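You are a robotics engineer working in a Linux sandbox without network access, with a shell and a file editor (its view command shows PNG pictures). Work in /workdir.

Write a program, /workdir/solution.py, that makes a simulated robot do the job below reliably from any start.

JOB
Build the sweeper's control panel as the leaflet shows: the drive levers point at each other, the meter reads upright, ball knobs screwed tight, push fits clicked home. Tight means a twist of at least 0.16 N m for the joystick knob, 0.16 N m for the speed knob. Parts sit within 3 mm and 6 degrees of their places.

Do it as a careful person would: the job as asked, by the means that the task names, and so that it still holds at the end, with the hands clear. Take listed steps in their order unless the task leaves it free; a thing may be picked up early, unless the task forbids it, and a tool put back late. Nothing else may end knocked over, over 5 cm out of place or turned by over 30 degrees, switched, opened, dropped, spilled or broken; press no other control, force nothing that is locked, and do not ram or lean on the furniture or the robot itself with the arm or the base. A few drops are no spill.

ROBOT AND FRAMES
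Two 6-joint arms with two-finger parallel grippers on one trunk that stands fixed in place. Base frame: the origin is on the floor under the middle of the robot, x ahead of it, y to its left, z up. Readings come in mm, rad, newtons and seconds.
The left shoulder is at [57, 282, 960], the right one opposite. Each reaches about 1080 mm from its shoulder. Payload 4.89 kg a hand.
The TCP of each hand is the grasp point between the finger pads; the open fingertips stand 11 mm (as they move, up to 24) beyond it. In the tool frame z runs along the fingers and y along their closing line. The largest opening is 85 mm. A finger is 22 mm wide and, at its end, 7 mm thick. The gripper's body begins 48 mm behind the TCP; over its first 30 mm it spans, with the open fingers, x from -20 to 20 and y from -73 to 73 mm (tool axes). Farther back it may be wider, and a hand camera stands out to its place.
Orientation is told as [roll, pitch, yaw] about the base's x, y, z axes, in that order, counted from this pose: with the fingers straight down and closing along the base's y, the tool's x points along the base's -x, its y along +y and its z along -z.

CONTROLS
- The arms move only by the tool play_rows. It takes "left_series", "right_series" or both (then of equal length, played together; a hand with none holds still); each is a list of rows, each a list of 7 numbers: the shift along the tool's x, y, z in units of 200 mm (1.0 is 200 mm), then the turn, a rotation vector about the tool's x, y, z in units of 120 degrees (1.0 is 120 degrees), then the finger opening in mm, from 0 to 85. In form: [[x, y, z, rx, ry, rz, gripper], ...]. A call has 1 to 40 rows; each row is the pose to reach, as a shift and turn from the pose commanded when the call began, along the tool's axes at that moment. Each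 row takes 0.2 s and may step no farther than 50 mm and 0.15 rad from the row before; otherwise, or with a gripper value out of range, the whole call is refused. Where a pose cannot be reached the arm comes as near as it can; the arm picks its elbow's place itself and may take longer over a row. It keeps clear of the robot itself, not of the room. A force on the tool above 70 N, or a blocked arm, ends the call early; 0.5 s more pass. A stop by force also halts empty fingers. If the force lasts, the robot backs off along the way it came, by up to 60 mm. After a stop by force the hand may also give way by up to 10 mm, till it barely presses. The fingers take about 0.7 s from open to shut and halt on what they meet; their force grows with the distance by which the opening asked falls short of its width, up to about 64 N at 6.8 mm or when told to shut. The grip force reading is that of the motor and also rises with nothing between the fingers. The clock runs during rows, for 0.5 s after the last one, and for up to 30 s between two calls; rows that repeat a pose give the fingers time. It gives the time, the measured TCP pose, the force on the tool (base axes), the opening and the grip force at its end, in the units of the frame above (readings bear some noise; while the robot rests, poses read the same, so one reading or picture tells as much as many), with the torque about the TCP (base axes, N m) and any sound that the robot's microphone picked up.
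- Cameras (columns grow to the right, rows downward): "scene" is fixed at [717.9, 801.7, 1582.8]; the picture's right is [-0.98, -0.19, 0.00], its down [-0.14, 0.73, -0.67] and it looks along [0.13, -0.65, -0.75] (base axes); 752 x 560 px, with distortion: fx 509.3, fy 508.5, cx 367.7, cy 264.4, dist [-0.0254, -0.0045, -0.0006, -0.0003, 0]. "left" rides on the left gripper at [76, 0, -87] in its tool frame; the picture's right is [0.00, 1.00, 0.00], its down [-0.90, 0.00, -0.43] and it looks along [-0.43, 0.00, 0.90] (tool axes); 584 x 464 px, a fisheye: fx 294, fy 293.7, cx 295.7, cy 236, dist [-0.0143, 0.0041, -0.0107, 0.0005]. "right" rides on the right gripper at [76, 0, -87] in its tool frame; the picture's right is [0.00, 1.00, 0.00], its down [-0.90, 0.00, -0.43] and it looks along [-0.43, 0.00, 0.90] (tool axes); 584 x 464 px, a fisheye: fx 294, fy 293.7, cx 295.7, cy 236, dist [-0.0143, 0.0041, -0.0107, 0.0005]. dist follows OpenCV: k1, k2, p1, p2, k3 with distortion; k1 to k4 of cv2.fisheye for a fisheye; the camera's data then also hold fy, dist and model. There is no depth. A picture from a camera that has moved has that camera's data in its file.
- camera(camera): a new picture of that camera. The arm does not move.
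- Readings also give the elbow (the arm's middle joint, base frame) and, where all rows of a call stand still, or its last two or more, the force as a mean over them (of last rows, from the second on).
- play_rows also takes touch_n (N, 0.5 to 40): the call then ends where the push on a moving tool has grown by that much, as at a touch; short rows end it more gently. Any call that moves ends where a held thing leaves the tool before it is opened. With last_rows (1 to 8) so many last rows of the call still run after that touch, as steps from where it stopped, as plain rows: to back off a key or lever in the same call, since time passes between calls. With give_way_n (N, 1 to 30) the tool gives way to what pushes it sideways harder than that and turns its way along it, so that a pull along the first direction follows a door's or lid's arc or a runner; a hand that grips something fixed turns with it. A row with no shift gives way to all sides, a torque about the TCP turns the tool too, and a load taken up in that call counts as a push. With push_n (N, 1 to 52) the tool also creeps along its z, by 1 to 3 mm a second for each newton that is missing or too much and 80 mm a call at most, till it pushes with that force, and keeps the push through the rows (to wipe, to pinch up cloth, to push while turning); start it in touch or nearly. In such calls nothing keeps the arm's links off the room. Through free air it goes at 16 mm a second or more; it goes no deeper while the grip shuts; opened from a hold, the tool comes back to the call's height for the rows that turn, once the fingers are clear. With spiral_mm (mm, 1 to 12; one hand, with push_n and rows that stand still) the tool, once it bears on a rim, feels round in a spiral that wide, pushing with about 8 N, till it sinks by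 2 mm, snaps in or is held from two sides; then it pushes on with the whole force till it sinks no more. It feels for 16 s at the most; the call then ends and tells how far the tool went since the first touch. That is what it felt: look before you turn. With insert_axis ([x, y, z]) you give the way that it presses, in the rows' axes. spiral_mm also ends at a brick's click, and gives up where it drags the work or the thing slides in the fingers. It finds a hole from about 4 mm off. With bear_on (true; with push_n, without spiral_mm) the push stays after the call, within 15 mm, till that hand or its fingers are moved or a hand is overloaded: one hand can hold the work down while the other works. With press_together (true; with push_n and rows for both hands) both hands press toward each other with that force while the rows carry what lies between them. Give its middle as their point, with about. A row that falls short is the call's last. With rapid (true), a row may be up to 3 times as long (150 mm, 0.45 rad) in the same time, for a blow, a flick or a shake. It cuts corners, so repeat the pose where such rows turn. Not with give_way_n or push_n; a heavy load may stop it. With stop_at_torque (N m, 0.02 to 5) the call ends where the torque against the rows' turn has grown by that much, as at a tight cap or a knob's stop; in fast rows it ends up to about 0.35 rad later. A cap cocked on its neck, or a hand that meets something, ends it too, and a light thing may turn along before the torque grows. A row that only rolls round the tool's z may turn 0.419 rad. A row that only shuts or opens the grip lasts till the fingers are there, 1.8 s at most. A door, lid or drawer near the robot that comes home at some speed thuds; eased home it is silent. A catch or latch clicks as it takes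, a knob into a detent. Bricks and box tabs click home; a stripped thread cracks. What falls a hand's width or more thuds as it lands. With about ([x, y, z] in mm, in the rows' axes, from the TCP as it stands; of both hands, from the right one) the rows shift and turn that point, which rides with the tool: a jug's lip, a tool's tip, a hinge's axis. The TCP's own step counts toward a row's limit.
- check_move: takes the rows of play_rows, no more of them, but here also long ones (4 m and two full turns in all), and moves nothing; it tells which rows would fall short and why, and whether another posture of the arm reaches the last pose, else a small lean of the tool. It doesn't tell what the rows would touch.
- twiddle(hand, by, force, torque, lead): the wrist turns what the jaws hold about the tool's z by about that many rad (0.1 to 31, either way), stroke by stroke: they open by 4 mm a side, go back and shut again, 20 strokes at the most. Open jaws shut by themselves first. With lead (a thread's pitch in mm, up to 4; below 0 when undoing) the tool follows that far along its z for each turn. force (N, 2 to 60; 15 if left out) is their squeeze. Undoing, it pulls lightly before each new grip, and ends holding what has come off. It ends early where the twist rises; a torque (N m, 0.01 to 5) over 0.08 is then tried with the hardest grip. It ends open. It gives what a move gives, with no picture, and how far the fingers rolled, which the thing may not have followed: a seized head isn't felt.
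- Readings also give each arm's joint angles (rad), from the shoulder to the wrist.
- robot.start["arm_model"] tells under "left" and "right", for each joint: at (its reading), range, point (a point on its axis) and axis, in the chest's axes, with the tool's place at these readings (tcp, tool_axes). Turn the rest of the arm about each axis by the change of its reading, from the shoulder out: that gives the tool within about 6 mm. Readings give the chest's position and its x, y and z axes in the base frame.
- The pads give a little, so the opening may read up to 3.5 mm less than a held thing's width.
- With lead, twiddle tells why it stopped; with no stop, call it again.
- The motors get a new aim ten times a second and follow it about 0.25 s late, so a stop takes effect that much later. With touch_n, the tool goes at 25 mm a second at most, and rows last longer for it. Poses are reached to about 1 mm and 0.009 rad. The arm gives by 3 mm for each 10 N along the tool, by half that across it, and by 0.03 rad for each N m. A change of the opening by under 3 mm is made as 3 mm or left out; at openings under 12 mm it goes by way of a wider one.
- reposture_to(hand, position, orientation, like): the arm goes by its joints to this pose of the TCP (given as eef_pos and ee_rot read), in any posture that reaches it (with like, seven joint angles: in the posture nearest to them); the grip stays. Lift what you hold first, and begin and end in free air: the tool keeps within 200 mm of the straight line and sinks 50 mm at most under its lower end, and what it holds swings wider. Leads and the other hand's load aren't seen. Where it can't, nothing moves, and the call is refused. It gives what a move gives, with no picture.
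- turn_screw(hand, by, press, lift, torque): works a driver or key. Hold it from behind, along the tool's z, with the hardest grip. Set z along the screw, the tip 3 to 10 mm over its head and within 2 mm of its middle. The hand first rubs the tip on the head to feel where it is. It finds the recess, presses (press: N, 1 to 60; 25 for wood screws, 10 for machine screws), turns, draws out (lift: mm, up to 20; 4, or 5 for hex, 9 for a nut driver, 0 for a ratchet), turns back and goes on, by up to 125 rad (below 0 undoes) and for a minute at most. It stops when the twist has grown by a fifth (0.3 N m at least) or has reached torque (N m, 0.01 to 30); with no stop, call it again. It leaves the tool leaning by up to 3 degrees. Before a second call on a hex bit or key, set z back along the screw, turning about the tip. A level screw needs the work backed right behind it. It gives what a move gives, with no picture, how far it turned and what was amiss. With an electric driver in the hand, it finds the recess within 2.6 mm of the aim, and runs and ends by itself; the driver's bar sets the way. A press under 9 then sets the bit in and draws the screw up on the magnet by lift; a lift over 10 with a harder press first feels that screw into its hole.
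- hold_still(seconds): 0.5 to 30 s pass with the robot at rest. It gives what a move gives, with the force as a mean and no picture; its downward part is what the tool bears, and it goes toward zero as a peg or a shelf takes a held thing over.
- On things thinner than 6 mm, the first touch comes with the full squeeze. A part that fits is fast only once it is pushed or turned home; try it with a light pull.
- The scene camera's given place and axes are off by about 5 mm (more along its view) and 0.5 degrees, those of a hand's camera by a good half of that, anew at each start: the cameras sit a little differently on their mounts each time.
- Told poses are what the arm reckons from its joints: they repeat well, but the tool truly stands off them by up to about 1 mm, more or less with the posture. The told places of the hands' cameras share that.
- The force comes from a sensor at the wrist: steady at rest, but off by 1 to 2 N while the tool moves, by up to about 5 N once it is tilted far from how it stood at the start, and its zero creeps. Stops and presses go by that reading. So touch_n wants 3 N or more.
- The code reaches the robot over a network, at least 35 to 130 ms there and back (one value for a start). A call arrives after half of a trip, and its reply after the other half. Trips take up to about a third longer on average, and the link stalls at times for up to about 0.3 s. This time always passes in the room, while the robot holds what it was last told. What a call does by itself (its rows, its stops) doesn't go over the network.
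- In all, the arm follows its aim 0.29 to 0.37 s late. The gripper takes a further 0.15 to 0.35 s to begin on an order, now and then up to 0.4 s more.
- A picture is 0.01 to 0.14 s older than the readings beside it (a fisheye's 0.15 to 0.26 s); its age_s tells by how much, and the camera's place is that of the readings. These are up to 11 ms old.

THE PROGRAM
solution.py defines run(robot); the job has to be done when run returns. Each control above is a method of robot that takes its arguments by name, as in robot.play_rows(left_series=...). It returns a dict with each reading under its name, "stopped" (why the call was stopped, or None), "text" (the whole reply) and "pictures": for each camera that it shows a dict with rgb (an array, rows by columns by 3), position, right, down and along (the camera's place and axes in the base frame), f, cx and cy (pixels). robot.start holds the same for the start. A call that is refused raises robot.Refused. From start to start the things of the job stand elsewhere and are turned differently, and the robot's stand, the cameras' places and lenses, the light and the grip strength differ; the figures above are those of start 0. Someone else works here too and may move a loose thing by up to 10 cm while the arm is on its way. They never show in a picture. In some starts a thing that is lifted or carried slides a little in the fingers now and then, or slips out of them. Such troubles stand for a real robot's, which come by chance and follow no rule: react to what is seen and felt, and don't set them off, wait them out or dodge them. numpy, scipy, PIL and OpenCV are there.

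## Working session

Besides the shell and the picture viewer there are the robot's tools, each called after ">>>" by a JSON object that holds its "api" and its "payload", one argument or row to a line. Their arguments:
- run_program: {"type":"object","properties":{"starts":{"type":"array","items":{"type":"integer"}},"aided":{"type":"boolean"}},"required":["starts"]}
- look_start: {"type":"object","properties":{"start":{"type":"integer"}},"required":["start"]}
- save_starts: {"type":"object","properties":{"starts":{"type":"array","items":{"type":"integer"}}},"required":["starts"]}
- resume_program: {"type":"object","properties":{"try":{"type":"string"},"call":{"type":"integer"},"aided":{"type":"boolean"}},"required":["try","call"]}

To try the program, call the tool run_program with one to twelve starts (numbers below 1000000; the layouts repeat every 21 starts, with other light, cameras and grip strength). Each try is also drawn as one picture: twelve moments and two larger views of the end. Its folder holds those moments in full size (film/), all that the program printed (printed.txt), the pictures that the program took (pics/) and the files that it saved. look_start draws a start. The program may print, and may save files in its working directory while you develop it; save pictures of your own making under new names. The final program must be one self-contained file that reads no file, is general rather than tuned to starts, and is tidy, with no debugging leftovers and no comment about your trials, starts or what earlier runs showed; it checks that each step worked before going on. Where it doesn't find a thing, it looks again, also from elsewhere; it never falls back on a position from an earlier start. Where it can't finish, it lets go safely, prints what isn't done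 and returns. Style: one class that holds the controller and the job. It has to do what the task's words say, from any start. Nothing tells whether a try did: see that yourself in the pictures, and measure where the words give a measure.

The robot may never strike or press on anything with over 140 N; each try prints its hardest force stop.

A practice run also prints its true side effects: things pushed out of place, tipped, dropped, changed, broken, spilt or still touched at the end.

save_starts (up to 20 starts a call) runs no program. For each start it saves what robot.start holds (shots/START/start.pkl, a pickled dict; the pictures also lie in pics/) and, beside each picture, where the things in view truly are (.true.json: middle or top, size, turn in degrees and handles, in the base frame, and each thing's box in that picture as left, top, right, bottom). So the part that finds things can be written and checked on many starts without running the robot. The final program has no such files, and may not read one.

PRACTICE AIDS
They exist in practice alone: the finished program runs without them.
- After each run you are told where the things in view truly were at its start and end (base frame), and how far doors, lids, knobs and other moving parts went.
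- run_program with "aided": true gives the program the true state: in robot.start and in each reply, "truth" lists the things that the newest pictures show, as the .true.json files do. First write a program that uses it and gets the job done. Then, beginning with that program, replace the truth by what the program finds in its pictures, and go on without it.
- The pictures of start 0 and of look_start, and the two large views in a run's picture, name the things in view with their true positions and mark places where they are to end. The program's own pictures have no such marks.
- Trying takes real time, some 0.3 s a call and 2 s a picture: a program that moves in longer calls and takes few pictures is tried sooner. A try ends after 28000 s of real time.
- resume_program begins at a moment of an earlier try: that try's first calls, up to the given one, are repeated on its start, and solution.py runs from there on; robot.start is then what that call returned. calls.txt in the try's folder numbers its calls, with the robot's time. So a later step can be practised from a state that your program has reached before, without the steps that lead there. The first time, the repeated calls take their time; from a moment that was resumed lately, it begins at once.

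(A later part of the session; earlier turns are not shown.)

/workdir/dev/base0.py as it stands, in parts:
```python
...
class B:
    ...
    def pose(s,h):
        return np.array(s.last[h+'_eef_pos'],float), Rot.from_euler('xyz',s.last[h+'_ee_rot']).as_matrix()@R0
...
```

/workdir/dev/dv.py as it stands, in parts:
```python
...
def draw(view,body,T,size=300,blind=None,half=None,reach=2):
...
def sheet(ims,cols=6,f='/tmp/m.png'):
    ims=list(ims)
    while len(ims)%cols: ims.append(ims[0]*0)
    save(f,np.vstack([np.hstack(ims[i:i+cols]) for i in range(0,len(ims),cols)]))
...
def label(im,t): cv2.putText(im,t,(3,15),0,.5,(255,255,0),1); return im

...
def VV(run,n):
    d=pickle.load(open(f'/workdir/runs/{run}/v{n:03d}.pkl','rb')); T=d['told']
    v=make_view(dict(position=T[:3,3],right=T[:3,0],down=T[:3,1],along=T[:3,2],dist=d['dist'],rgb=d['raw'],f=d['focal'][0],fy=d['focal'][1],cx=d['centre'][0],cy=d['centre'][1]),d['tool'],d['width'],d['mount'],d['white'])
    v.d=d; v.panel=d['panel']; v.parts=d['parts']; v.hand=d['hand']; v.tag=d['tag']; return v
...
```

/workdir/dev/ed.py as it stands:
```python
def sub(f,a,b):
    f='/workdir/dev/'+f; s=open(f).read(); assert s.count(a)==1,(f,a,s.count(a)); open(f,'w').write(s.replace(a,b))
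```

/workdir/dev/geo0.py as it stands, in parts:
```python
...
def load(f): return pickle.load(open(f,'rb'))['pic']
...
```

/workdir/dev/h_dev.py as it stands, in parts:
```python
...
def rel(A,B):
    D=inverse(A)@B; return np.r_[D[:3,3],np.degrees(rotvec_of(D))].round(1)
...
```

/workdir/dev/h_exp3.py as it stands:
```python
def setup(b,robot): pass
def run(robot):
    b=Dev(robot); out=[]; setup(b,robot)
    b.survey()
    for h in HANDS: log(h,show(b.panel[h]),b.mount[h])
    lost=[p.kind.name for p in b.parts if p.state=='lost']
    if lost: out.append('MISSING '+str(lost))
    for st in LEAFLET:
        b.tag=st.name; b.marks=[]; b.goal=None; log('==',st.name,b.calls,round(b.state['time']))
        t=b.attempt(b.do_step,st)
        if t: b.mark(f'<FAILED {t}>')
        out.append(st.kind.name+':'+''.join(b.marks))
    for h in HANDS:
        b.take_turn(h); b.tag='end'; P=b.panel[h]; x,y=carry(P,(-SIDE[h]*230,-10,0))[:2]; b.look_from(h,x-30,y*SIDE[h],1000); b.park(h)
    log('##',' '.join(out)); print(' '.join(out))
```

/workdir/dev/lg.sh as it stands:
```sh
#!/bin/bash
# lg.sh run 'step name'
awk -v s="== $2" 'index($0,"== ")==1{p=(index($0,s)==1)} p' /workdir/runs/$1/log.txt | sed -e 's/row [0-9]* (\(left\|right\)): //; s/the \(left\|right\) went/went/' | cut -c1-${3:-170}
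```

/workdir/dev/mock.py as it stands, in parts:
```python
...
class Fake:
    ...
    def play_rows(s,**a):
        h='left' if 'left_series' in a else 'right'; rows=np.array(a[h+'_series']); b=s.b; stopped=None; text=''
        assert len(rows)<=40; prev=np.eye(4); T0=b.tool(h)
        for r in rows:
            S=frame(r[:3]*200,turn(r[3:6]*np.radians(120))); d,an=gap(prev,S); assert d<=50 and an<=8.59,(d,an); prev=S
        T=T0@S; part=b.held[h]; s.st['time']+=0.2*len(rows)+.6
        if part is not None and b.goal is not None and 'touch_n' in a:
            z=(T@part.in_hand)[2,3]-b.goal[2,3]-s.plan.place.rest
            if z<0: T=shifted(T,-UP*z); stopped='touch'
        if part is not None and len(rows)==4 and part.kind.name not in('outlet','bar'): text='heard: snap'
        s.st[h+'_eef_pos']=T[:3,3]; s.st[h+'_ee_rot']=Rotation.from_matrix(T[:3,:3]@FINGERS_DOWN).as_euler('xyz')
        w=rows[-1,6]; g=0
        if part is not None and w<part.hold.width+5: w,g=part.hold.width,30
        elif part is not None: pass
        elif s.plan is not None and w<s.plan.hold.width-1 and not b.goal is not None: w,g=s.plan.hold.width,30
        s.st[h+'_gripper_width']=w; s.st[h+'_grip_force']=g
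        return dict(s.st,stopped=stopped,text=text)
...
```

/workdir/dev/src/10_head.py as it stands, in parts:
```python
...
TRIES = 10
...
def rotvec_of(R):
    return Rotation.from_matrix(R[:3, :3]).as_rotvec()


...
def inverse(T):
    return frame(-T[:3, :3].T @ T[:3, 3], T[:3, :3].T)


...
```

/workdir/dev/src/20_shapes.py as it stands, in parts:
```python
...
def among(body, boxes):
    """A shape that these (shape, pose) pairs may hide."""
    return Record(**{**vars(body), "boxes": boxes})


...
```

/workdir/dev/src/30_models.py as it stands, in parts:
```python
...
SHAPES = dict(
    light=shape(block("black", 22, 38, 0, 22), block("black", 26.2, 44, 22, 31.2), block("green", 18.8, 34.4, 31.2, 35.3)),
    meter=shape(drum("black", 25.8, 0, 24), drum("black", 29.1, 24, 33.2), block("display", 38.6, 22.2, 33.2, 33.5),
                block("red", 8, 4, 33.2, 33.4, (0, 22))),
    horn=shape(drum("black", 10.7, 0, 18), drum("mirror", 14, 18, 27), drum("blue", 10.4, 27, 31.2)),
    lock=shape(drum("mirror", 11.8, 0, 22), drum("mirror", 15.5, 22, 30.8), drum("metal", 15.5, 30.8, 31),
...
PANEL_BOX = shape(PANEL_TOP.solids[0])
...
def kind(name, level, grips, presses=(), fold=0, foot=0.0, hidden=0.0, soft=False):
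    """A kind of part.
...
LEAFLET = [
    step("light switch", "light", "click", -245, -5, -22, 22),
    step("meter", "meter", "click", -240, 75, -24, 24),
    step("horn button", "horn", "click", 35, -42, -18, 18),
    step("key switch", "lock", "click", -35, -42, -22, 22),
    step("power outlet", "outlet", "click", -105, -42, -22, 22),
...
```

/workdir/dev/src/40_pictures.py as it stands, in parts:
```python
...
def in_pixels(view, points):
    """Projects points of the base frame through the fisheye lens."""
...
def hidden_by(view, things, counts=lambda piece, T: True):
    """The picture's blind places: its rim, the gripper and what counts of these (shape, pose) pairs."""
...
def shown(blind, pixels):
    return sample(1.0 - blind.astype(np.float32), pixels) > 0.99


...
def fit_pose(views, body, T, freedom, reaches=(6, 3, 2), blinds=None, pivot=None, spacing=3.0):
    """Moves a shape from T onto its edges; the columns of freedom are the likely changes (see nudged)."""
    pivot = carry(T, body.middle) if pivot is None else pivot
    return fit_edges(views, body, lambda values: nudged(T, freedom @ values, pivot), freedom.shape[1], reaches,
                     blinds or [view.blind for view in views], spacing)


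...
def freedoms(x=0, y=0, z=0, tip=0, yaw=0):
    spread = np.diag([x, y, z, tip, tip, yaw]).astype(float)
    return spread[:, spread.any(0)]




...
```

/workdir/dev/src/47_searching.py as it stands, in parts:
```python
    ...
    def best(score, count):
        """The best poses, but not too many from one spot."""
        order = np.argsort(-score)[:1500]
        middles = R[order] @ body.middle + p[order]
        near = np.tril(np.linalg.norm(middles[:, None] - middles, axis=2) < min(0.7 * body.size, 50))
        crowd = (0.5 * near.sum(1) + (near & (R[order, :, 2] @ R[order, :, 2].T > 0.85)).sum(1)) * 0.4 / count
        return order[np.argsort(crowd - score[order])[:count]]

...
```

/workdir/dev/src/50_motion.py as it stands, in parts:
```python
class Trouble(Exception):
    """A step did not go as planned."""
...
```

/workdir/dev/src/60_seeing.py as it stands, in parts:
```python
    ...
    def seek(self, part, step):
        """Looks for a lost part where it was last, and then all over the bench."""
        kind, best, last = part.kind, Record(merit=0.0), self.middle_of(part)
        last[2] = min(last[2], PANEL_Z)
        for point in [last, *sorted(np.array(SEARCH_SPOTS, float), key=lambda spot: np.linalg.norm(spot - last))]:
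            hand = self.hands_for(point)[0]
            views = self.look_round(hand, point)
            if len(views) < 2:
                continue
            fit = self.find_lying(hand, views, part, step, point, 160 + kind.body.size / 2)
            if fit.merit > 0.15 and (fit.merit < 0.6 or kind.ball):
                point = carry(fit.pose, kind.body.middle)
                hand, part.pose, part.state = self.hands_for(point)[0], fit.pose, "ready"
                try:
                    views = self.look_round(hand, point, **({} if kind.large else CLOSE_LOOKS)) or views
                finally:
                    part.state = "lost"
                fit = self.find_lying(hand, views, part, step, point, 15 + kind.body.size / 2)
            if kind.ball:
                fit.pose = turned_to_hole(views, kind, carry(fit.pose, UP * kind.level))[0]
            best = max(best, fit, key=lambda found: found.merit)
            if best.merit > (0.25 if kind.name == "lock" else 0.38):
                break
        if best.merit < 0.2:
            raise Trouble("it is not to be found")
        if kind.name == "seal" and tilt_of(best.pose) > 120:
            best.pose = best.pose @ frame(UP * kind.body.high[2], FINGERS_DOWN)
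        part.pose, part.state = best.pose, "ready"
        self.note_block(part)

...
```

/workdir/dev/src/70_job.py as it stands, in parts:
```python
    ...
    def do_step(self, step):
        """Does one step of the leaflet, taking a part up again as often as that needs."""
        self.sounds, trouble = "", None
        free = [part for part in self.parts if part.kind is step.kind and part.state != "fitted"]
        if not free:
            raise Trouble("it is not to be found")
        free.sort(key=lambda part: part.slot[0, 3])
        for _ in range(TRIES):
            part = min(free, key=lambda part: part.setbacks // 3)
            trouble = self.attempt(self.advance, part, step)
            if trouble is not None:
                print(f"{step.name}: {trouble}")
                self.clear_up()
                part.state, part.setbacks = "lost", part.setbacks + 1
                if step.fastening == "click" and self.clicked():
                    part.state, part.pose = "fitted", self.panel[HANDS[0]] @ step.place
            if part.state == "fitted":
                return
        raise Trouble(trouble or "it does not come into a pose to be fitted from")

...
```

```bash
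cd /workdir/dev; tail -30 /tmp/mock/log.txt | cut -c1-220; grep -c plan /tmp/mock/log.txt
```

```text
 lying v[119, 120, 121, 122] at [1022.06 -521.84 765.9 ] reach 32: [1040.1 -538.2 764.1 -87.2 53.2] mid [1052.09 -539.38 773.07] merit 0.06 s 0.09 n329 cpu 9
 lying v[123, 124, 125] at [710 -520 775] reach 177: [760.6 -614.3 763.6 101.6 81.2] mid [747.96 -622.2 765.88] merit 0.15 s 0.17 n153 cpu 8
 lying v[126, 127, 128] at [710 -260 775] reach 177: [705.3 -360.2 763.6 -139.9 81.2] mid [718.19 -367.52 765.9 ] merit 0.21 s 0.25 n219 cpu 8
 lying v[129, 130, 131, 132] at [718.19 -367.52 765.9 ] reach 32: [715.3 -407.4 785 -52.7 131.5] mid [721.71 -398.16 775.05] merit 0.05 s 0.07 n448 cpu 10
 lying v[133, 134, 135] at [940 0 775] reach 177: [932.5 -114.7 803.5 150.2 81.2] mid [930.03 -129.41 805.86] merit 0.18 s 0.21 n243 cpu 8
 lying v[136, 137, 138, 139] at [930.03 -129.41 805.86] reach 32: [925.4 -104.9 827.6 -170.6 125.9] mid [931.1 -115.63 818.75] merit 0.07 s 0.13 n365 cpu 11
 lying v[140, 141, 142] at [710 0 775] reach 177: [601.2 12 780.1 129.7 179.9] mid [601.22 11.95 765.03] merit 0.16 s 0.18 n179 cpu 8
 lying v[143, 144, 145, 146] at [601.22 11.95 765.03] reach 32: [617.4 -15.7 763.7 -73.3 81.3] mid [629.28 -6.85 765.94] merit 0.05 s 0.08 n459 cpu 10
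 lying v[147, 148, 149] at [940 260 775] reach 177: [853.6 78 806.7 -90 78.4] mid [839.18 81.17 809.67] merit 0.29 s 0.39 n46 cpu 9
 lying v[150, 151, 152, 153] at [839.18 81.17 809.67] reach 32: [812.1 55.6 820.1 10 180 ] mid [812.08 55.63 805.05] merit 0.04 s 0.05 n331 cpu 11
 lying v[154, 155, 156] at [710 260 775] reach 177: [802.3 362.5 763.1 18.8 51.1] mid [804.67 373.93 772.53] merit 0.29 s 0.46 n104 cpu 8
 lying v[157, 158, 159, 160] at [804.67 373.93 772.53] reach 32: [822.1 347.7 763.6 -79.1 81.3] mid [834.87 355.41 765.91] merit 0.05 s 0.06 n359 cpu 10
 lying v[161, 162, 163] at [940 520 775] reach 177: [1097.7 682.2 780.9 -147.2 158.5] mid [1101.68 678.44 766.88] merit 0.24 s 0.29 n97 cpu 8
 lying v[164, 165, 166, 167] at [1101.68 678.44 766.88] reach 32: [1141.1 688.3 787.3 71.9 148.4] mid [1133.78 685.45 774.52] merit 0.06 s 0.10 n292 cpu 10
 lying v[168, 169, 170] at [710 520 775] reach 177: [810.4 626.5 754.5 73.7 50.3] mid [814.12 637.43 764.13] merit 0.27 s 0.34 n101 cpu 8
 lying v[171, 172, 173, 174] at [814.12 637.43 764.13] reach 32: [803.1 600.9 780 -30.2 179.9] mid [803.06 600.92 764.99] merit 0.04 s 0.05 n443 cpu 10
 lying v[175, 176, 177] at [1050 620 775] reach 177: [1224.9 452.2 779.3 -55.8 157.2] mid [1225.09 458.04 765.41] merit 0.14 s 0.21 n120 cpu 8
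 TROUBLE advance Trouble('it is not to be found')
 seek 449
 lying v[178, 179, 180] at [814.12 637.43 764.13] reach 177: [930.2 508.8 821.8 -19.6 142.8] mid [922.11 504.72 809.8 ] merit 0.33 s 0.46 n41 cpu 8
 lying v[181, 182, 183, 184] at [922.11 504.72 809.8 ] reach 32: [933.1 530.6 803.6 -132.2 81.2] mid [946.91 525.04 805.88] merit 0.08 s 0.09 n73 cpu 10
 lying v[185, 186, 187] at [710 520 775] reach 177: [810.4 626.5 754.5 73.7 50.3] mid [814.12 637.43 764.13] merit 0.27 s 0.34 n101 cpu 8
 lying v[188, 189, 190, 191] at [814.12 637.43 764.13] reach 32: [803.1 600.9 780 -30.2 179.9] mid [803.06 600.92 764.99] merit 0.04 s 0.05 n443 cpu 11
 lying v[192, 193, 194] at [940 520 775] reach 177: [1097.7 682.2 780.9 -147.2 158.5] mid [1101.68 678.44 766.88] merit 0.24 s 0.29 n97 cpu 8
 lying v[195, 196, 197, 198] at [1101.68 678.44 766.88] reach 32: [1141.1 688.3 787.3 71.9 148.4] mid [1133.78 685.45 774.52] merit 0.06 s 0.10 n292 cpu 10
 lying v[199, 200, 201] at [1050 620 775] reach 177: [1224.9 452.2 779.3 -55.8 157.2] mid [1225.09 458.04 765.41] merit 0.14 s 0.21 n120 cpu 8
 lying v[202, 203, 204] at [710 260 775] reach 177: [802.3 362.5 763.1 18.8 51.1] mid [804.67 373.93 772.53] merit 0.29 s 0.46 n104 cpu 8
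 lying v[205, 206, 207, 208] at [804.67 373.93 772.53] reach 32: [822.1 347.7 763.6 -79.1 81.3] mid [834.87 355.41 765.91] merit 0.05 s 0.06 n359 cpu 11
 lying v[209, 210, 211] at [940 260 775] reach 177: [853.6 78 806.7 -90 78.4] mid [839.18 81.17 809.67] merit 0.29 s 0.39 n46 cpu 8
 lying v[212, 213, 214, 215] at [839.18 81.17 809.67] reach 32: [812.1 55.6 820.1 10 180 ] mid [812.08 55.63 805.05] merit 0.04 s 0.05 n331 cpu 10
5
```

```bash
cd /workdir/dev; grep -v lying /tmp/mock/log.txt | cut -c1-220 | head -50
```

```text
left [834 6 790 -87 0] [0 0 0 0 0 0]
right [834 6 790 -87 0] [0 0 0 0 0 0]
== light switch 0 0
 plan left part [652 336 750 -116 0] tool [652 336 797.52] z [0 0 -10] w26 pt(0, 0, 30) -> GOAL [816.2 250.4 768 -87 0 ] depth 22 cost 2 cpu 0.0
 measure v1 d=[3.7 6.2 0 0 0 0.9] n157 s 0.17 a 0.11 
 inhand v2 d=[0.6 -1.5 -0.2 0 -0 1.5] n44 s 0.07 w 26 tilt 0 views 1
 panel d=[-0.12 -0.16 0 ] yaw -0.0 n267 s 0.03
 [12 20s] play [0 0 -7.6 0 0 0 ] F [0 0 0] w 26 g 30 heard: snap
 push (46, 1.0) 0
== meter 15 24
 plan left part [682 465 750 -88 0] tool [682 465 794.96] z [0 0 -10] w58 pt(0, 0, 32) -> GOAL [896.3 249.6 766 -87 0 ] depth 24 cost 1 cpu 0.1
 measure v3 d=[-2.1 -1.2 0 0 0 3.6] n221 s 0.06 a 0.20 
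 inhand v4 d=[-0.6 2.5 1.3 0.3 -0 1 ] n143 s 0.12 w 58 tilt 0 views 1
 panel d=[0.01 0.39 0 ] yaw 0.0 n216 s 0.04
 [26 42s] play [0 0 -7.6 0 0 0 ] F [0 0 0] w 58 g 30 heard: snap
 push (46, 1.0) 0
== horn button 29 47
 plan right part [646 -353 750 0 0] tool [646 -353 793.37] z [0 0 -10] w28 pt(0, 0, 26) -> GOAL [793.9 -31.2 772 18 0 ] depth 18 cost 0 cpu 0.1
 measure v5 d=[0 0 0 0 0 0] n60 s 0.00 a 0.04 
 inhand v6 d=[-0.1 -0 -0 0 0 0 ] n49 s 0.14 w 28 tilt 0 views 1
 panel d=[0.32 -0.18 0 ] yaw -0.0 n363 s 0.07
 [41 68s] play [-0 0 -7.6 0 0 -0 ] F [0 0 0] w 28 g 30 heard: snap
 push (46, 1.0) 0
== key switch 44 73
 plan right part [647 -415 750 -86 0] tool [647 -415 797.31] z [0 0 -10] w31 pt(0, 0, 30) -> GOAL [790.2 38.8 768 -87 0 ] depth 22 cost 2 cpu 0.1
 measure v7 d=[0.3 4.4 0 0 0 44.8] n72 s 0.11 a 0.47 
 inhand v8 d=[0.4 2.5 0.8 -0.1 -0.1 -83.9] n61 s 0.15 w 31 tilt 0 views 1
 panel d=[0.2 1.64 0 ] yaw 0.0 n345 s 0.03
 [55 94s] play [0 0 -7.6 0 0 -0 ] F [0 0 0] w 31 g 30 heard: snap
 push (46, 1.0) 0
== power outlet 58 98
 plan right part [815 -365 750 0 0] tool [815 -365 797] z [0 0 -10] w34 pt(0, 0, 29) -> GOAL [786.6 108.7 768 33 0 ] depth 22 cost 0 cpu 0.1
 measure v9 d=[0.6 -0.6 0 0 0 0 ] n133 s 0.07 a 0.06 
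 inhand v10 d=[-1 -0.1 -0.4 -0 0.1 -0 ] n70 s 0.04 w 34 tilt 0 views 1
 panel d=[-0.13 0.27 0 ] yaw 0.0 n324 s 0.03
 push (46, 1.0) 0
 after v11 d=[0.2 0.4 2.1 -0.1 0 -0 ] n75 s 0.11 
 thumb
 push (52, 8.0) 0
 TROUBLE advance Trouble('it is not fast')
 seek 83
 TROUBLE advance Trouble('it is not to be found')
 seek 268
 TROUBLE advance Trouble('it is not to be found')
 seek 449
```

```bash
cd /workdir/dev; python - <<'E'
from ed import sub
sub('src/60_seeing.py','''        if best.merit < 0.2:
            raise Trouble("it is not to be found")''','''        if best.merit < 0.2:
            part.setbacks += TRIES // 2
            raise Trouble("it is not to be found")''')
sub('src/70_job.py','''            part = min(free, key=lambda part: part.setbacks // 3)
''','''            part = min(free, key=lambda part: part.setbacks // 3)
            if part.setbacks >= TRIES:
                break
''')
sub('mock.py',"and part.kind.name not in('outlet','bar'): text='heard: snap'","and part.kind.name not in('outlet','bar') or len(rows)==4 and part is None: text='heard: snap'")
E
python build.py h_dev.py h_exp3.py; export OMP_NUM_THREADS=1 OPENBLAS_NUM_THREADS=1; timeout 250 python mock.py 0 2>&1 | tail -30;  grep -v lying /tmp/mock/log.txt | grep -E 'plan|TROUBLE' | cut -c1-220 | head -50
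```

```text
light:!p0 meter:!p0 horn:!p0 lock:!p0 outlet:p0T!p0 key:!p0 cover:!p0 boot: seal: seal:! speed: joystick: brake:!p0 broom:!p0 lever:side!p0 lever:side!p0 rest:side!p0 bar:sidep0T!p0 bar:sidep0T!p0
0 sim 627 cpu 22
 plan left part [652 336 750 -116 0] tool [652 336 797.52] z [0 0 -10] w26 pt(0, 0, 30) -> GOAL [816.2 250.4 768 -87 0 ] depth 22 cost 2 cpu 0.0
 plan left part [682 465 750 -88 0] tool [682 465 794.96] z [0 0 -10] w58 pt(0, 0, 32) -> GOAL [896.3 249.6 766 -87 0 ] depth 24 cost 1 cpu 0.1
 plan right part [646 -353 750 0 0] tool [646 -353 793.37] z [0 0 -10] w28 pt(0, 0, 26) -> GOAL [793.9 -31.2 772 18 0 ] depth 18 cost 0 cpu 0.1
 plan right part [647 -415 750 -86 0] tool [647 -415 797.31] z [0 0 -10] w31 pt(0, 0, 30) -> GOAL [790.2 38.8 768 -87 0 ] depth 22 cost 2 cpu 0.1
 plan right part [815 -365 750 0 0] tool [815 -365 797] z [0 0 -10] w34 pt(0, 0, 29) -> GOAL [786.6 108.7 768 33 0 ] depth 22 cost 0 cpu 0.1
 plan right part [678 -514 754 -70 0] tool [678 -514 797.79] z [0 0 -10] w7.6 pt(0, 0, 31) -> GOAL [790.2 38.8 784 -87 0 ] depth 15 cost 7 cpu 0.0
 plan right part [799 -433 750 0 0] tool [799 -433 784.2] z [0 0 -10] w30 pt(0, 0, 18) -> GOAL [786.6 108.7 790 48 0 ] depth 9 cost 1 cpu 0.1
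 plan right part [794 -562 750 0 0] tool [794 -562 771.85] z [0 0 -10] w54 pt(0, 0, 4.5) -> GOAL [834.5 -194.2 790 33 0 ] depth 98 cost 13 cpu 0.2
 plan left part [762 515 750 -98 0] tool [759.61 497.97 777.79] z [0 0 -10] w7.3 pt(17.2, 0, 9) -> GOAL [825.1 175.8 790 -87 0 ] depth 7 cost 9 cpu 0.0
 plan left part [763 425 750 -114 0] tool [768.75 441.27 778.49] z [0.64 -0.28 -9.98] w7.3 pt(-17.2, 0, 9) -> GOAL [839.2 -93.9 790 -87 0 ] depth 7 cost 14 cpu 0.1
 plan right part [650 -640 750 -74.5 0 ] tool [650 -640 778.49] z [0 0 -10] w29 pt(0, 0, 12.5) -> GOAL [927.5 -154.3 830 -42 0 ] depth 12 cost 1 cpu 0.1
 plan right part [725 -640 750 -74.5 0 ] tool [725 -640 779.5] z [0 0 -10] w34 pt(0, 0, 15) -> GOAL [834.5 -194.2 876 -42 0 ] depth 12 cost 0 cpu 0.1
 plan right part [800 -640 750 -74.5 0 ] tool [799.12 -636.83 789.28] z [0.69 -2.49 -9.66] w16 pt(0, 0, 27) -> GOAL [731.3 246 816 93 0 ] depth 18 cost 32 cpu 0.1
 plan right part [875 -640 750 -74.5 0 ] tool [873.95 -639.41 782.75] z [0.76 -0.43 -9.96] w31 pt(0, 0, 19) -> GOAL [931.4 -229.2 808 -42 0 ] depth 12 cost 5 cpu 0.1
 plan left part [871.8 528.8 752.3 -85 2 ] tool [872.84 516.51 869.22] z [-0.25 2.91 -9.56] w20 pt(6, 0, 109) -> GOAL [839.2 -93.9 759 93 0 ] depth 38 cost 47 cpu 1.6
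 plan left part [931.8 533.8 752.3 -85 2 ] tool [932.18 529.07 858.77] z [-0.03 0.35 -9.99] w20 pt(1, 0, 98) -> GOAL [825.1 175.8 759 -87 0 ] depth 38 cost 11 cpu 0.4
 plan left part [998 469 756 -85 0] tool [996.5 468.87 864.22] z [1.73 0.15 -9.85] w18 pt(0, 0, 99.7) -> GOAL [759.6 -198.2 762 -87 0 ] depth 28 cost 10 cpu 0.1
 plan right part [1046 -191 756 -86 0] tool [1045.87 -241.13 882.47] z [4.22 0.29 -9.06] w20 pt(50, 0, 118.7) -> GOAL [917.1 45.4 763 -87 0 ] depth 27 cost 24 cpu 0.9
 plan right part [1116 -186 756 -86 0] tool [1111.19 -211.4 880.21] z [7.64 0.53 -6.43] w20 pt(25, 0, 118.7) -> GOAL [747.3 36.5 763 -87 0 ] depth 27 cost 28 cpu 0.7
```

>>> {"api": "run_program", "payload": {
  "starts": [51,53,55,56]
}}

```text
start 51: the program ran to its end; ended at 1098 s after 373 calls; force stops 0; side effects: none; picture: runs/020_start51/film.png
truly, at the start (base frame, mm): control panel middle [824.0, -15.0, 819.0], turned -87.0 degrees; drive lever middle [895.0, 500.0, 835.0], turned -97.0 degrees; lever seal middle [776.0, 488.0, 755.0], turned -109.0 degrees; drive lever middle [954.0, 493.0, 835.0], turned -97.0 degrees; lever seal middle [701.0, 379.0, 755.0], turned -73.0 degrees; joystick boot middle [815.0, -535.0, 769.0], turned -107.0 degrees; grab bar middle [1086.0, -203.0, 822.0], turned -86.0 degrees; grab bar middle [1016.0, -207.0, 822.0], turned -86.0 degrees; hand rest middle [1013.0, 476.0, 812.0], turned -97.0 degrees; battery meter middle [673.0, 481.0, 767.0], turned -115.0 degrees; light switch middle [780.0, 320.0, 768.0], turned -122.0 degrees; horn button middle [665.0, -358.0, 766.0], turned -120.0 degrees; key switch middle [646.0, -418.0, 766.0], turned -115.0 degrees; ignition key middle [720.0, -512.0,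 775.0], turned -81.0 degrees; power outlet middle [778.0, -359.0, 765.0], turned -89.0 degrees; outlet cover middle [894.0, -473.0, 760.0], turned -75.0 degrees
truly, at the end (base frame, mm): control panel middle [824.0, -15.0, 819.0], turned -87.0 degrees; drive lever middle [826.0, -55.0, 842.0], turned 93.0 degrees; lever seal middle [829.0, -114.0, 795.0], turned -87.0 degrees; drive lever middle [818.0, 96.0, 842.0], turned -87.0 degrees; lever seal middle [815.0, 156.0, 795.0], turned -87.0 degrees; joystick boot middle [825.0, -215.0, 809.0], turned -87.0 degrees; grab bar middle [737.0, 15.0, 828.0], turned -87.0 degrees; grab bar middle [907.0, 25.0, 828.0], turned -87.0 degrees; hand rest middle [750.0, -219.0, 819.0], turned -87.0 degrees; battery meter middle [885.0, 229.0, 783.0], turned -87.0 degrees; light switch middle [805.0, 230.0, 786.0], turned -86.0 degrees; horn button middle [784.0, -52.0, 789.0], turned -102.0 degrees; key switch middle [780.0, 18.0, 784.0], turned -87.0 degrees; ignition key middle [780.0, 17.0, 805.0], turned -87.0 degrees; power outlet middle [776.0, 88.0, 784.0], turned -56.0 degrees; outlet cover middle [776.0, 88.0, 800.0], turned -41.0 degrees
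light:!p30 meter:!p28 horn:!p30 lock:!p15 outlet:!p25 key:sp!p0 cover:!p27 boot: seal: seal: speed: joystick: brake:!p20 broom:!p19 lever:p14 lever:p16 rest:side!p0 bar:!p24 bar:!p21

start 53: the program ran to its end; ended at 1092 s after 368 calls; force stops 0; side effects: none; picture: runs/020_start53/film.png
truly, at the start (base frame, mm): control panel middle [794.0, -24.0, 819.0], turned -79.0 degrees; drive lever middle [890.0, 456.0, 835.0], turned -84.0 degrees; lever seal middle [789.0, 501.0, 755.0], turned -87.0 degrees; drive lever middle [950.0, 462.0, 835.0], turned -84.0 degrees; lever seal middle [787.0, 427.0, 755.0], turned -104.0 degrees; joystick boot middle [782.0, -504.0, 769.0], turned -83.0 degrees; grab bar middle [1118.0, -201.0, 822.0], turned -96.0 degrees; grab bar middle [1048.0, -194.0, 822.0], turned -96.0 degrees; hand rest middle [1011.0, 458.0, 812.0], turned -84.0 degrees; battery meter middle [696.0, 463.0, 767.0], turned -94.0 degrees; light switch middle [750.0, 332.0, 768.0], turned -55.0 degrees; horn button middle [718.0, -363.0, 766.0], turned -107.0 degrees; key switch middle [706.0, -459.0, 766.0], turned -107.0 degrees; ignition key middle [696.0, -543.0, 775.0], turned -112.0 degrees; power outlet middle [782.0, -370.0, 765.0], turned -106.0 degrees; outlet cover middle [659.0, -366.0, 760.0], turned -72.0 degrees
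truly, at the end (base frame, mm): control panel middle [794.0, -24.0, 819.0], turned -79.0 degrees; drive lever middle [802.0, -64.0, 842.0], turned 101.0 degrees; lever seal middle [814.0, -122.0, 795.0], turned -79.0 degrees; drive lever middle [772.0, 84.0, 842.0], turned -79.0 degrees; lever seal middle [761.0, 143.0, 795.0], turned -78.0 degrees; joystick boot middle [823.0, -223.0, 809.0], turned -59.0 degrees; grab bar middle [704.0, -6.0, 828.0], turned -79.0 degrees; grab bar middle [871.0, 27.0, 828.0], turned -79.0 degrees; hand rest middle [750.0, -237.0, 819.0], turned -79.0 degrees; battery meter middle [821.0, 226.0, 783.0], turned -79.0 degrees; light switch middle [741.0, 215.0, 786.0], turned -78.0 degrees; horn button middle [760.0, -67.0, 789.0], turned -97.0 degrees; key switch middle [746.0, 2.0, 784.0], turned -79.0 degrees; ignition key middle [746.0, 2.0, 805.0], turned -79.0 degrees; power outlet middle [732.0, 71.0, 784.0], turned -80.0 degrees; outlet cover middle [732.0, 71.0, 800.0], turned -31.0 degrees
light:!p32 meter:!p35 horn:!p23 lock:!p16 outlet:!p21 key:!p0 cover:!p22 boot: seal: seal: speed: joystick: brake:sp!p32 broom:!p21 lever:p14 lever:p16 rest:!p16 bar:!p15 bar:!p16

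start 55: the program ran to its end; ended at 1166 s after 394 calls; force stops 0; side effects: none; picture: runs/020_start55/film.png
truly, at the start (base frame, mm): control panel middle [796.0, 18.0, 819.0], turned -92.0 degrees; drive lever middle [876.0, 463.0, 835.0], turned -95.0 degrees; lever seal middle [768.0, 467.0, 755.0], turned -77.0 degrees; drive lever middle [936.0, 457.0, 835.0], turned -95.0 degrees; lever seal middle [771.0, 352.0, 755.0], turned -106.0 degrees; joystick boot middle [800.0, -509.0, 769.0], turned -86.0 degrees; grab bar middle [1110.0, -240.0, 822.0], turned -92.0 degrees; grab bar middle [1040.0, -238.0, 822.0], turned -92.0 degrees; hand rest middle [994.0, 442.0, 812.0], turned -95.0 degrees; battery meter middle [672.0, 514.0, 767.0], turned -108.0 degrees; light switch middle [664.0, 372.0, 768.0], turned -91.0 degrees; horn button middle [719.0, -371.0, 766.0], turned -80.0 degrees; key switch middle [635.0, -348.0, 766.0], turned -84.0 degrees; ignition key middle [667.0, -448.0, 775.0], turned -103.0 degrees; power outlet middle [775.0, -317.0, 765.0], turned -123.0 degrees; outlet cover middle [846.0, -446.0, 760.0], turned -106.0 degrees
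truly, at the end (base frame, mm): control panel middle [796.0, 18.0, 819.0], turned -92.0 degrees; drive lever middle [794.0, -22.0, 842.0], turned 88.0 degrees; lever seal middle [801.0, 188.0, 795.0], turned -91.0 degrees; drive lever middle [799.0, 129.0, 842.0], turned -92.0 degrees; lever seal middle [793.0, -78.0, 796.0], turned -92.0 degrees; joystick boot middle [780.0, -182.0, 809.0], turned -58.0 degrees; grab bar middle [712.0, 56.0, 828.0], turned -92.0 degrees; grab bar middle [882.0, 51.0, 828.0], turned -92.0 degrees; hand rest middle [705.0, -179.0, 819.0], turned -92.0 degrees; battery meter middle [877.0, 256.0, 783.0], turned -91.0 degrees; light switch middle [798.0, 263.0, 786.0], turned -91.0 degrees; horn button middle [753.0, -15.0, 789.0], turned -51.0 degrees; key switch middle [755.0, 54.0, 784.0], turned -91.0 degrees; ignition key middle [755.0, 55.0, 805.0], turned -91.0 degrees; power outlet middle [757.0, 124.0, 784.0], turned -95.0 degrees; outlet cover middle [757.0, 124.0, 800.0], turned -62.0 degrees
brake handle: it slipped out of the fingers
light:!p36 meter:!p27 horn:sp!p22 lock:!p15 outlet:p31T!p35 key:!p0 cover:!p20 boot: seal:sp seal: speed: joystick: brake:THUDDROPseek!p32 broom:!p22 lever:p14 lever:p15 rest:!p19 bar:!p16 bar:!p16

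start 56: the program ran to its end; ended at 1164 s after 401 calls; force stops 0; side effects: none; picture: runs/020_start56/film.png
truly, at the start (base frame, mm): control panel middle [813.0, -4.0, 819.0], turned -90.0 degrees; drive lever middle [910.0, 429.0, 835.0], turned -97.0 degrees; lever seal middle [811.0, 528.0, 755.0], turned -71.0 degrees; drive lever middle [969.0, 421.0, 835.0], turned -97.0 degrees; lever seal middle [767.0, 427.0, 755.0], turned -112.0 degrees; joystick boot middle [820.0, -520.0, 769.0], turned -105.0 degrees; grab bar middle [1112.0, -213.0, 822.0], turned -98.0 degrees; grab bar middle [1043.0, -204.0, 822.0], turned -98.0 degrees; hand rest middle [1027.0, 404.0, 812.0], turned -97.0 degrees; battery meter middle [713.0, 529.0, 767.0], turned -91.0 degrees; light switch middle [647.0, 364.0, 768.0], turned -98.0 degrees; horn button middle [728.0, -380.0, 766.0], turned -108.0 degrees; key switch middle [642.0, -427.0, 766.0], turned -101.0 degrees; ignition key middle [704.0, -479.0, 775.0], turned -87.0 degrees; power outlet middle [640.0, -360.0, 765.0], turned -85.0 degrees; outlet cover middle [763.0, -438.0, 760.0], turned -89.0 degrees
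truly, at the end (base frame, mm): control panel middle [813.0, -4.0, 819.0], turned -90.0 degrees; drive lever middle [812.0, -45.0, 842.0], turned 90.0 degrees; lever seal middle [813.0, -104.0, 795.0], turned -90.0 degrees; drive lever middle [813.0, 106.0, 842.0], turned -90.0 degrees; lever seal middle [812.0, 166.0, 795.0], turned -90.0 degrees; joystick boot middle [803.0, -204.0, 809.0], turned -90.0 degrees; grab bar middle [727.0, 30.0, 828.0], turned -90.0 degrees; grab bar middle [897.0, 31.0, 828.0], turned -90.0 degrees; hand rest middle [728.0, -205.0, 819.0], turned -90.0 degrees; battery meter middle [887.0, 236.0, 783.0], turned -90.0 degrees; light switch middle [807.0, 241.0, 786.0], turned -89.0 degrees; horn button middle [771.0, -40.0, 789.0], turned -78.0 degrees; key switch middle [770.0, 30.0, 784.0], turned -90.0 degrees; ignition key middle [770.0, 31.0, 806.0], turned -90.0 degrees; power outlet middle [770.0, 100.0, 784.0], turned -56.0 degrees; outlet cover middle [770.0, 100.0, 800.0], turned -45.0 degrees
light:!p42 meter:!p32 horn:!p38 lock:!p15 outlet:p30T!DROPp42 key:!p0 cover:!p27 boot: seal: seal: speed: joystick: brake:!p21 broom:!p21 lever:p20 lever:p16 rest:sidep24T!p30 bar:!p19 bar:side!p18
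```

```bash
cd /workdir; dev/lg.sh 020_start55 'left seal'; dev/lg.sh 020_start55 'right seal'; dev/lg.sh 020_start55 'right drive';  dev/lg.sh 020_start55 'brake' 220; dev/lg.sh 020_start56 'power outlet' 220; cat dev/sv.py
```

```text
== left seal 179 361
 plan left part [768 467.5 750 -76.8 0 ] tool [771.9 450.8 777.8] z [0 0 -10] w7.3 pt(17.2, 0, 9) -> GOAL [800.9 189.4 790 -91.6 0 ] depth 7 cost 7 cpu 0.0
 measure v34 d=[-0.2 0.3 0 0 0 0 ] n195 s 0.92 a 0.97 
 inhand v35 d=[-1.3 -0.3 0.7 0 0.2 -0.1] n147 s 0.89 w 7.3 tilt 0 views 1
 [191 384s] play touch=5 [-0.2 0.5 6.9 0 -0.2 0.3] F [-0.6 -0.5 0.1] w 7.3 g 51.5 touch
 [192 385s] play touch=9 [-0.2 0.4 6.9 0 -0.2 0.3] F [-0.7 -0.7 0.9] w 7.3 g 51.3 touch
 [193 393s] play push_=10 spira=4 [0.3 0.3 4.5 -0.9 0.3 -1 ] F [-1 0 1.1] w 7.3 g 51.9 went: [-0.2, -1.0, -2.4] | sank
 [194 394s] play touch=8 [0.4 0.3 4.5 -0.9 0.3 -1 ] F [-1 0.1 0.9] w 7.3 g 52.2 touch
 after v36 d=[0.9 0.1 0.9 0 -0 0.2] n148 s 0.94 
== right seal 197 398
 plan left part [771.3 353 750 -105.8 0 ] tool [776 369.6 777.8] z [0 0 -10] w7.3 pt(-17.2, 0, 9) -> GOAL [793.3 -80.5 790 -91.6 0 ] depth 7 cost 10 cpu 0.0
 measure v37 d=[-0.3 0.2 0 0 0 -0 ] n198 s 0.89 a 0.93 
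 inhand v38 d=[-0.9 0.7 0.5 -0 -0 -0.2] n148 s 0.91 w 7.3 tilt 0 views 1
 [206 416s] play touch=5 [0.1 0.3 3.6 -0.2 0.3 -0.1] F [-0.5 -0.3 1.3] w 7.3 g 51.5 touch
 [207 418s] play touch=8 [-0 0.2 3.6 -0.2 0.3 -0.1] F [-0.6 -0.1 0.4] w 7.3 g 51.8 touch
 after v39 d=[-0.5 0 0.8 0.3 0 0.2] n149 s 0.98 
== right drive lever 296 941
 plan left part [882 524.5 752.3 -95.3 2 ] tool [881.5 519.8 858.8] z [0 0.3 -10 ] w20 pt(1, 0, 98) -> GOAL [793.3 -80.5 759 88.4 0 ] depth 38 cost 16 cpu 0.7
 measure v54 d=[-0.3 0.9 -0 0.1 -0.1 0.1] n221 s 0.90 a 0.99 
 inhand v55 d=[1.4 -0.7 0.7 0.2 -0.3 -0.1] n162 s 0.95 w 21.1 tilt 0 views 1
 [308 974s] play touch=5 [-0 0.2 33.4 0 -0.2 -0.1] F [-0.6 -0.6 -0.8] w 21.1 g 48.0 touch
 [309 977s] play touch=9 [-1.5 0.1 -0.1 -0 0.3 -0.1] F [0 0.3 0.3] w 21.1 g 47.9 touch
 [310 978s] play touch=8 [-1.6 -0.1 -0.1 -0.1 0.3 -0.1] F [-0.4 0.6 0.4] w 21.1 g 48.5 touch
 push (12, 8.0) 14
 after v56 d=[-0.6 0.3 -1.2 0 1 0 ] n172 s 0.89 
== brake handle 245 823
 plan right part [1014 -462.5 750 -70.8 0 ] tool [1010.8 -463.6 789.6] z [2.4 0.9 -9.7] w45 pt(0, 0, 27) -> GOAL [713.3 266 816 -91.9 0 ] depth 18 cost 32 cpu 0.1
 measure v46 d=[-0.5 0.6 0 0 0 1.1] n93 s 0.85 a 0.94 
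 [253 844s] play [797.1 46.3 924.8] F [0.2 -0.5 -0.7] w 36.1 g 0.0 heard: thud | the held thing left the tool
 TROUBLE advance Trouble('it slipped out of the fingers')
 seek 255
 lying v[47, 48, 49] at [800.7 46.6 790 ] reach 182: [799.8 48.7 789.8 -85.1 0.1] mid [799.8 48.7 806.9] merit 0.94 s 0.78 n197 cpu 8
 found [799.8 48.7 789.8 -85.1 0.1]
 plan left part [799.8 48.7 789.8 -85.1 0.1] tool [799.8 48.6 829.6] z [0 0 -10] w16 pt(0, 0, 27) -> GOAL [713.1 266.9 816 -91.6 0 ] depth 18 cost 6 cpu 0.0
 measure v50 d=[0.2 0.4 -0 0 -0 -0 ] n89 s 0.69 a 1.00 
 inhand v51 d=[0.3 0.4 -0 -0 -0.1 0 ] n37 s 0.68 w 18.0 tilt 0 views 1
 [272 896s] play touch=5 [0.1 0.2 0.2 -0.3 -0.2 0 ] F [-0.7 -0.5 0.7] w 18.0 g 51.7 touch
 [273 897s] play touch=8 [0.1 0.2 0.2 -0.3 -0.2 0 ] F [-0.8 -0.4 1.1] w 18.0 g 51.6 touch
 [276 902s] play [0.1 -0.1 -0.9 0 -0.1 0 ] F [-10.1 1.9 32.1] w 18.0 g 51.6 heard: snap
 push (46, 1.0) 32
== power outlet 114 213
 plan right part [641.1 -359 750 -90 0 ] tool [641.1 -359 797 ] z [0 0 -10] w34 pt(0, 0, 29) -> GOAL [771.9 100.5 768 -60 0 ] depth 22 cost 0 cpu 0.1
 measure v25 d=[0.5 0.6 0 0 0 0 ] n138 s 0.67 a 0.94 
 inhand v26 d=[-0.1 -0.3 0.8 0.5 0 -0 ] n84 s 0.67 w 34.9 tilt 1 views 1
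 [123 233s] play touch=5 [-0.1 0.2 1.8 -0.1 0.2 -0.1] F [0 0.3 1.5] w 34.9 g 41.4 touch
 [124 234s] play touch=8 [-0.1 0.3 1.8 -0.1 0.2 -0.1] F [-0.2 0.3 1.8] w 34.9 g 40.9 touch
 push (46, 1.0) 30
 after v27 d=[-0.1 0 3.2 0.1 -0 0 ] n82 s 0.87 
 thumb
 [136 260s] play touch=4 [771.1 100.5 824.9] F [0.1 0.3 1.7] w 20.1 g 0.0 touch
 [141 268s] play [771.3 100.4 823.4] F [-8.9 5 41.8] w 19.2 g 4.4 heard: snap
 [142 270s] play [770.7 100.8 823.7] F [0.8 0.1 2.8] w 21.2 g 0.0 the held thing left the tool
 push (52, 8.0) 42
from dv import *
# sv.py run:n[:0] ... draws the fit (and the prior) of each view
ims=[]
size=int(sys.argv[1])
for a in sys.argv[2:]:
    run,n=a.split(':')[:2]; n=int(n); v=VV(run,n)
    for what,name,m,T,T0 in FITS(run):
        if m==n:
            for X in ((T0,T) if a.count(':')==1 else (T,)): ims.append(label(draw(v,SHAPES[name],X,size),f'{run[-2:]} v{n} {what} {"prior" if X is T0 else "fit"}'))
sheet(ims,1440//size)
```

```bash
cd /workdir/dev; export OMP_NUM_THREADS=1; cat dv.py | head -70; cat > t39.py <<'E'
from dv import *
import glob
run='020_start55'
ims=[]
N=len(glob.glob(f'/workdir/runs/{run}/v*.pkl'))
for n in range(39,N+1):
    v=VV(run,n); d=pickle.load(open(f'/workdir/runs/{run}/v{n:03d}.pkl','rb'))
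    P=d['panel']; T=P@LEAFLET[9].place
    px=in_pixels(v,T[:3,3][None])
    if not shown(v.blind,px)[0]: continue
    things=[(SHAPES[k],X) for k,X,s in d['parts'] if k in('lever','bar','rest','boot')]
    f=fit_pose([v],among(SHAPES['seal'],[(PANEL_BOX,P)]),T,freedoms(3,3,1,2,3),(10,5,3,2),[hidden_by(v,things)])
    print(n,d['tag'],d['hand'],rel(T,f.pose),f.seen,round(f.support,2),round(np.linalg.norm(v.pose[:3,3]-T[:3,3])))
E
python t39.py
```

```text
import sys,pickle,glob,time; sys.path.insert(0,'/workdir')
exec(''.join(open(f).read() for f in sorted(glob.glob('/workdir/dev/src/*.py'))))
from geo0 import save,load,loadpng,rays
np.set_printoptions(precision=2,suppress=True,linewidth=200)
BA=np.array([[-0.24,0.14,1.26,-0.16,0.06,-0.46],[-0.9,-0.19,1.73,0.35,-0.01,-0.34]])
_st=pickle.load(open('/workdir/shots/0/start.pkl','rb'))
def told(p): return frame(p['position'],np.column_stack([p['right'],p['down'],p['along']]))
MOUNT=inverse(PanelBuilder(Record(start=_st)).tool('left'))@told(_st['pictures']['left'])
def V0(n,run='005_start0',w=85):
    f=glob.glob(f'/workdir/runs/{run}/{n:03d}_*.pkl')[0]; p=load(f); r='right' in f
    return make_view(p,told(p)@inverse(MOUNT),w,BA[int(r)],np.array([150,145,143.]) if r else np.array([125,120,118.]))
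def draw(view,body,T,size=300,blind=None,half=None,reach=2):
    c=in_pixels(view,carry(T,body.middle)); px=in_pixels(view,carry(T,body.points))
    h=half or max(np.abs(px-c).max()*1.15,15); k=size/(2*h)
    M=np.array([[-k,0,k*c[0]+size/2],[0,-k,k*c[1]+size/2]])
    im=cv2.warpAffine((255*np.clip(view.rgb*.6,0,1)**.6).astype(np.uint8),M,(size,size),flags=cv2.INTER_CUBIC)
    e=outline(view,body,T,view.blind if blind is None else blind)
    if len(e.points):
        t,n,ok=find_edges(view,e,T,reach)
        for q,o in zip(in_pixels(view,carry(T,e.points)),ok): cv2.circle(im,tuple(np.round((M@[*q,1])*4).astype(int)),4,(0,255,0) if o else (255,0,255),-1,shift=2)
    return im
def sheet(ims,cols=6,f='/tmp/m.png'):
    ims=list(ims)
    while len(ims)%cols: ims.append(ims[0]*0)
    save(f,np.vstack([np.hstack(ims[i:i+cols]) for i in range(0,len(ims),cols)]))
def show(T): return np.r_[T[:3,3],np.degrees(yaw_of(T)),tilt_of(T)].round(2)
def label(im,t): cv2.putText(im,t,(3,15),0,.5,(255,255,0),1); return im

def sidev(v,T,x0,x1,z0,z1,k=4,step=10,gain=1.0):
    u,z=np.meshgrid(np.arange(x0,x1,1/k),np.arange(z1,z0,-1/k))
    im=(255*np.clip(sample(v.rgb,in_pixels(v,carry(T,np.stack([u,0*u,z],-1))))*gain,0,1)**.5).astype(np.uint8)
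    im=np.ascontiguousarray(im)
    for a in range(int(np.ceil(x0/step))*step,int(x1),step):
        for b in range(int(np.ceil(z0/step))*step,int(z1),step):
            cv2.drawMarker(im,(int((a-x0)*k),int((z1-b)*k)),(255,0,0) if a%50==0 and b%50==0 else (0,255,255),0,5 if a%50==0 and b%50==0 else 2)
    return im

_D={}
def D8(n):
    if n not in _D:
        d=pickle.load(open(f'/workdir/runs/008_start{n}/data.pkl','rb')); c=pickle.load(open('/workdir/dev/cal008.pkl','rb'))[n]
        vs=[make_view(v['pic'],v['tool'],85,c[v['hand']][0],c[v['hand']][1]) for v in d['views']]
        tr={}
        for v in d['views']:
            for t in v['truth']: tr[(t['name'],round(t['centre'][0]/8),round(t['centre'][1]/8))]=t
        T=[]
        for t in tr.values():
            if not any(o['name']==t['name'] and np.hypot(*np.subtract(o['centre'],t['centre'])[:2])<10 for o in T): T.append(t)
        _D[n]=Record(views=vs,truth=T,panel={h:c[h][2] for h in HANDS},start=d['start'])
    return _D[n]
NAMES={'light switch':'light','battery meter':'meter','horn button':'horn','key switch':'lock','power outlet':'outlet','ignition key':'key','outlet cover':'cover','joystick boot':'boot','lever seal':'seal','speed knob':'speed','joystick knob':'joystick','brake handle':'brake','broom knob':'broom','drive lever':'lever','hand rest':'rest','grab bar':'bar'}
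def true_pose(t):
    k=NAMES.get(t['name']); T=upright(*t['centre'][:2],t['foot_top_z'][0],np.radians(t['yaw']))
    if k=='lever': T=T@frame((-60,0,0.3),turn([0,np.radians(2),0]))
    return k,T
def refine_shape(make,p0,obs,iters=5,names=None,sig=3.0):
    """obs: list of [views,T,freedom,blinds]"""
    p=np.array(p0,float)
    for it in range(iters):
        body=make(*p); alts=[make(*(p+d)) for d in np.eye(len(p))*0.3]
        H=np.eye(len(p))/sig**2; g=(p-np.array(p0))/sig**2; sup=[]
        for o in obs:
            vs,T,fr,bl=o
            f=fit_pose(vs,body,T,fr,(4,2) if it else (8,4,2),bl); o[1]=T=f.pose; sup.append(f.support)
            if f.support<0.3: continue
            Js,Jp,E=[],[],[]
            for v,b in zip(vs,bl or [v.blind for v in vs]):
                e=outline(v,body,T,b,1.5)
                if len(e.points)<5: continue
                tg,nm,ok=find_edges(v,e,T,3); at=in_pixels(v,carry(T,e.points))Traceback (most recent call last):
  File "/workdir/dev/t39.py", line 13, in <module>
    print(n,d['tag'],d['hand'],rel(T,f.pose),f.seen,round(f.support,2),round(np.linalg.norm(v.pose[:3,3]-T[:3,3])))
                               ^^^
NameError: name 'rel' is not defined
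```

```bash
cd /workdir/dev; export OMP_NUM_THREADS=1; cat >> dv.py <<'E'

def rel(A,B):
    D=inverse(A)@B; return np.r_[D[:3,3],np.degrees(rotvec_of(D))].round(1)
E
python t39.py
```

```text
39 right seal left [-0.6  0.3  0.7  0.2 -0.   0.1] 206 0.8 158
41 speed knob right [-1.1  0.4  0.8 -0.6  0.2  0.2] 197 0.84 200
42 speed knob right [-1.2  0.4  1.1 -0.6  0.3  0.1] 192 0.83 208
44 joystick knob right [-0.7  0.4  0.3  0.1  0.2 -0. ] 138 0.86 271
45 joystick knob right [-0.2  0.4  0.7  0.7 -0.2 -0. ] 159 0.86 249
47 brake handle left [-0.6  0.5 -0.2 -0.1  0.4  0. ] 111 0.86 307
48 brake handle left [-0.5 -0.1  0.   0.  -0.1 -0. ] 146 0.9 258
50 brake handle left [-0.3  0.6  0.1 -0.2 -0.1 -0.3] 90 0.85 260
53 broom knob right [-3.9  1.3  0.7  0.3  1.3  0.2] 161 0.52 230
55 right drive lever left [0. 0. 0. 0. 0. 0.] 0 0.0 233
56 right drive lever left [-2.8  0.7  0.3 -0.1  0.2 -0. ] 94 0.92 235
61 hand rest left [-2.9  1.1  0.2  0.   0.1  0. ] 108 0.8 237
63 back grab bar right [-3.5  0.1  0.5  0.7  0.2  0. ] 109 0.93 237
65 front grab bar right [-3.3  0.  -0.  -0.1  0.2 -0.3] 56 0.93 265
66 end left [-1.3  1.2 -0.1  0.2  0.3 -0. ] 34 0.89 455
67 end right [-3.1  0.7  0.2  0.  -0.  -0.4] 59 0.91 347
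```

```bash
cd /workdir/dev; export OMP_NUM_THREADS=1; cat > t39.py <<'E'
from dv import *
run='020_start55'
ims=[]
for n in (39,45,48,50,53,56,63,67):
    v=VV(run,n); d=pickle.load(open(f'/workdir/runs/{run}/v{n:03d}.pkl','rb'))
    P=d['panel']; T=P@LEAFLET[9].place
    ims.append(label(draw(v,SHAPES['seal'],T,300),str(n)))
sheet(ims,4)
E
python t39.py; ./lg.sh 020_start55 'broom' 220; sed -n 270,290p /workdir/runs/020_start55/calls.txt | cut -c1-160
```

```text
== broom knob 279 908
 plan right part [865.8 -538.9 750 -90 0 ] tool [865.8 -538.9 782.8] z [0 0 -10] w31 pt(0, 0, 19) -> GOAL [872.5 -224.5 808 -61.9 0 ] depth 12 cost 1 cpu 0.1
 measure v52 d=[0.2 0.7 0 0 0 0 ] n74 s 0.89 a 1.00 
 inhand v53 d=[-0.6 0.2 -0.2 -0.2 0.1 0 ] n50 s 0.91 w 31.7 tilt 0 views 1
 [290 932s] play touch=5 [-0.3 0.1 1.2 -0 0.2 0 ] F [-0.5 0.3 1.2] w 31.7 g 50.7 touch
 [291 933s] play touch=8 [-0.3 0 1.2 -0.1 0.2 0.1] F [-0.1 0.3 0.6] w 31.7 g 51.3 touch
 [293 936s] play [-0.3 0.8 0.2 0.1 0 0 ] F [-5.5 -0.6 22.2] w 31.7 g 50.7 heard: snap
 push (46, 1.0) 22
270 892.8 s camera
271 894.0 s play_rows
272 896.1 s play_rows
273 897.2 s play_rows
274 898.8 s play_rows
275 900.3 s play_rows
276 901.8 s play_rows
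277 903.4 s play_rows
278 905.1 s play_rows
279 907.5 s play_rows
280 911.5 s play_rows
281 914.9 s play_rows
282 915.1 s camera
283 917.3 s play_rows
284 918.4 s play_rows
285 921.0 s play_rows
286 922.5 s play_rows
287 928.4 s play_rows
288 928.5 s camera
289 929.8 s play_rows
290 931.6 s play_rows
```

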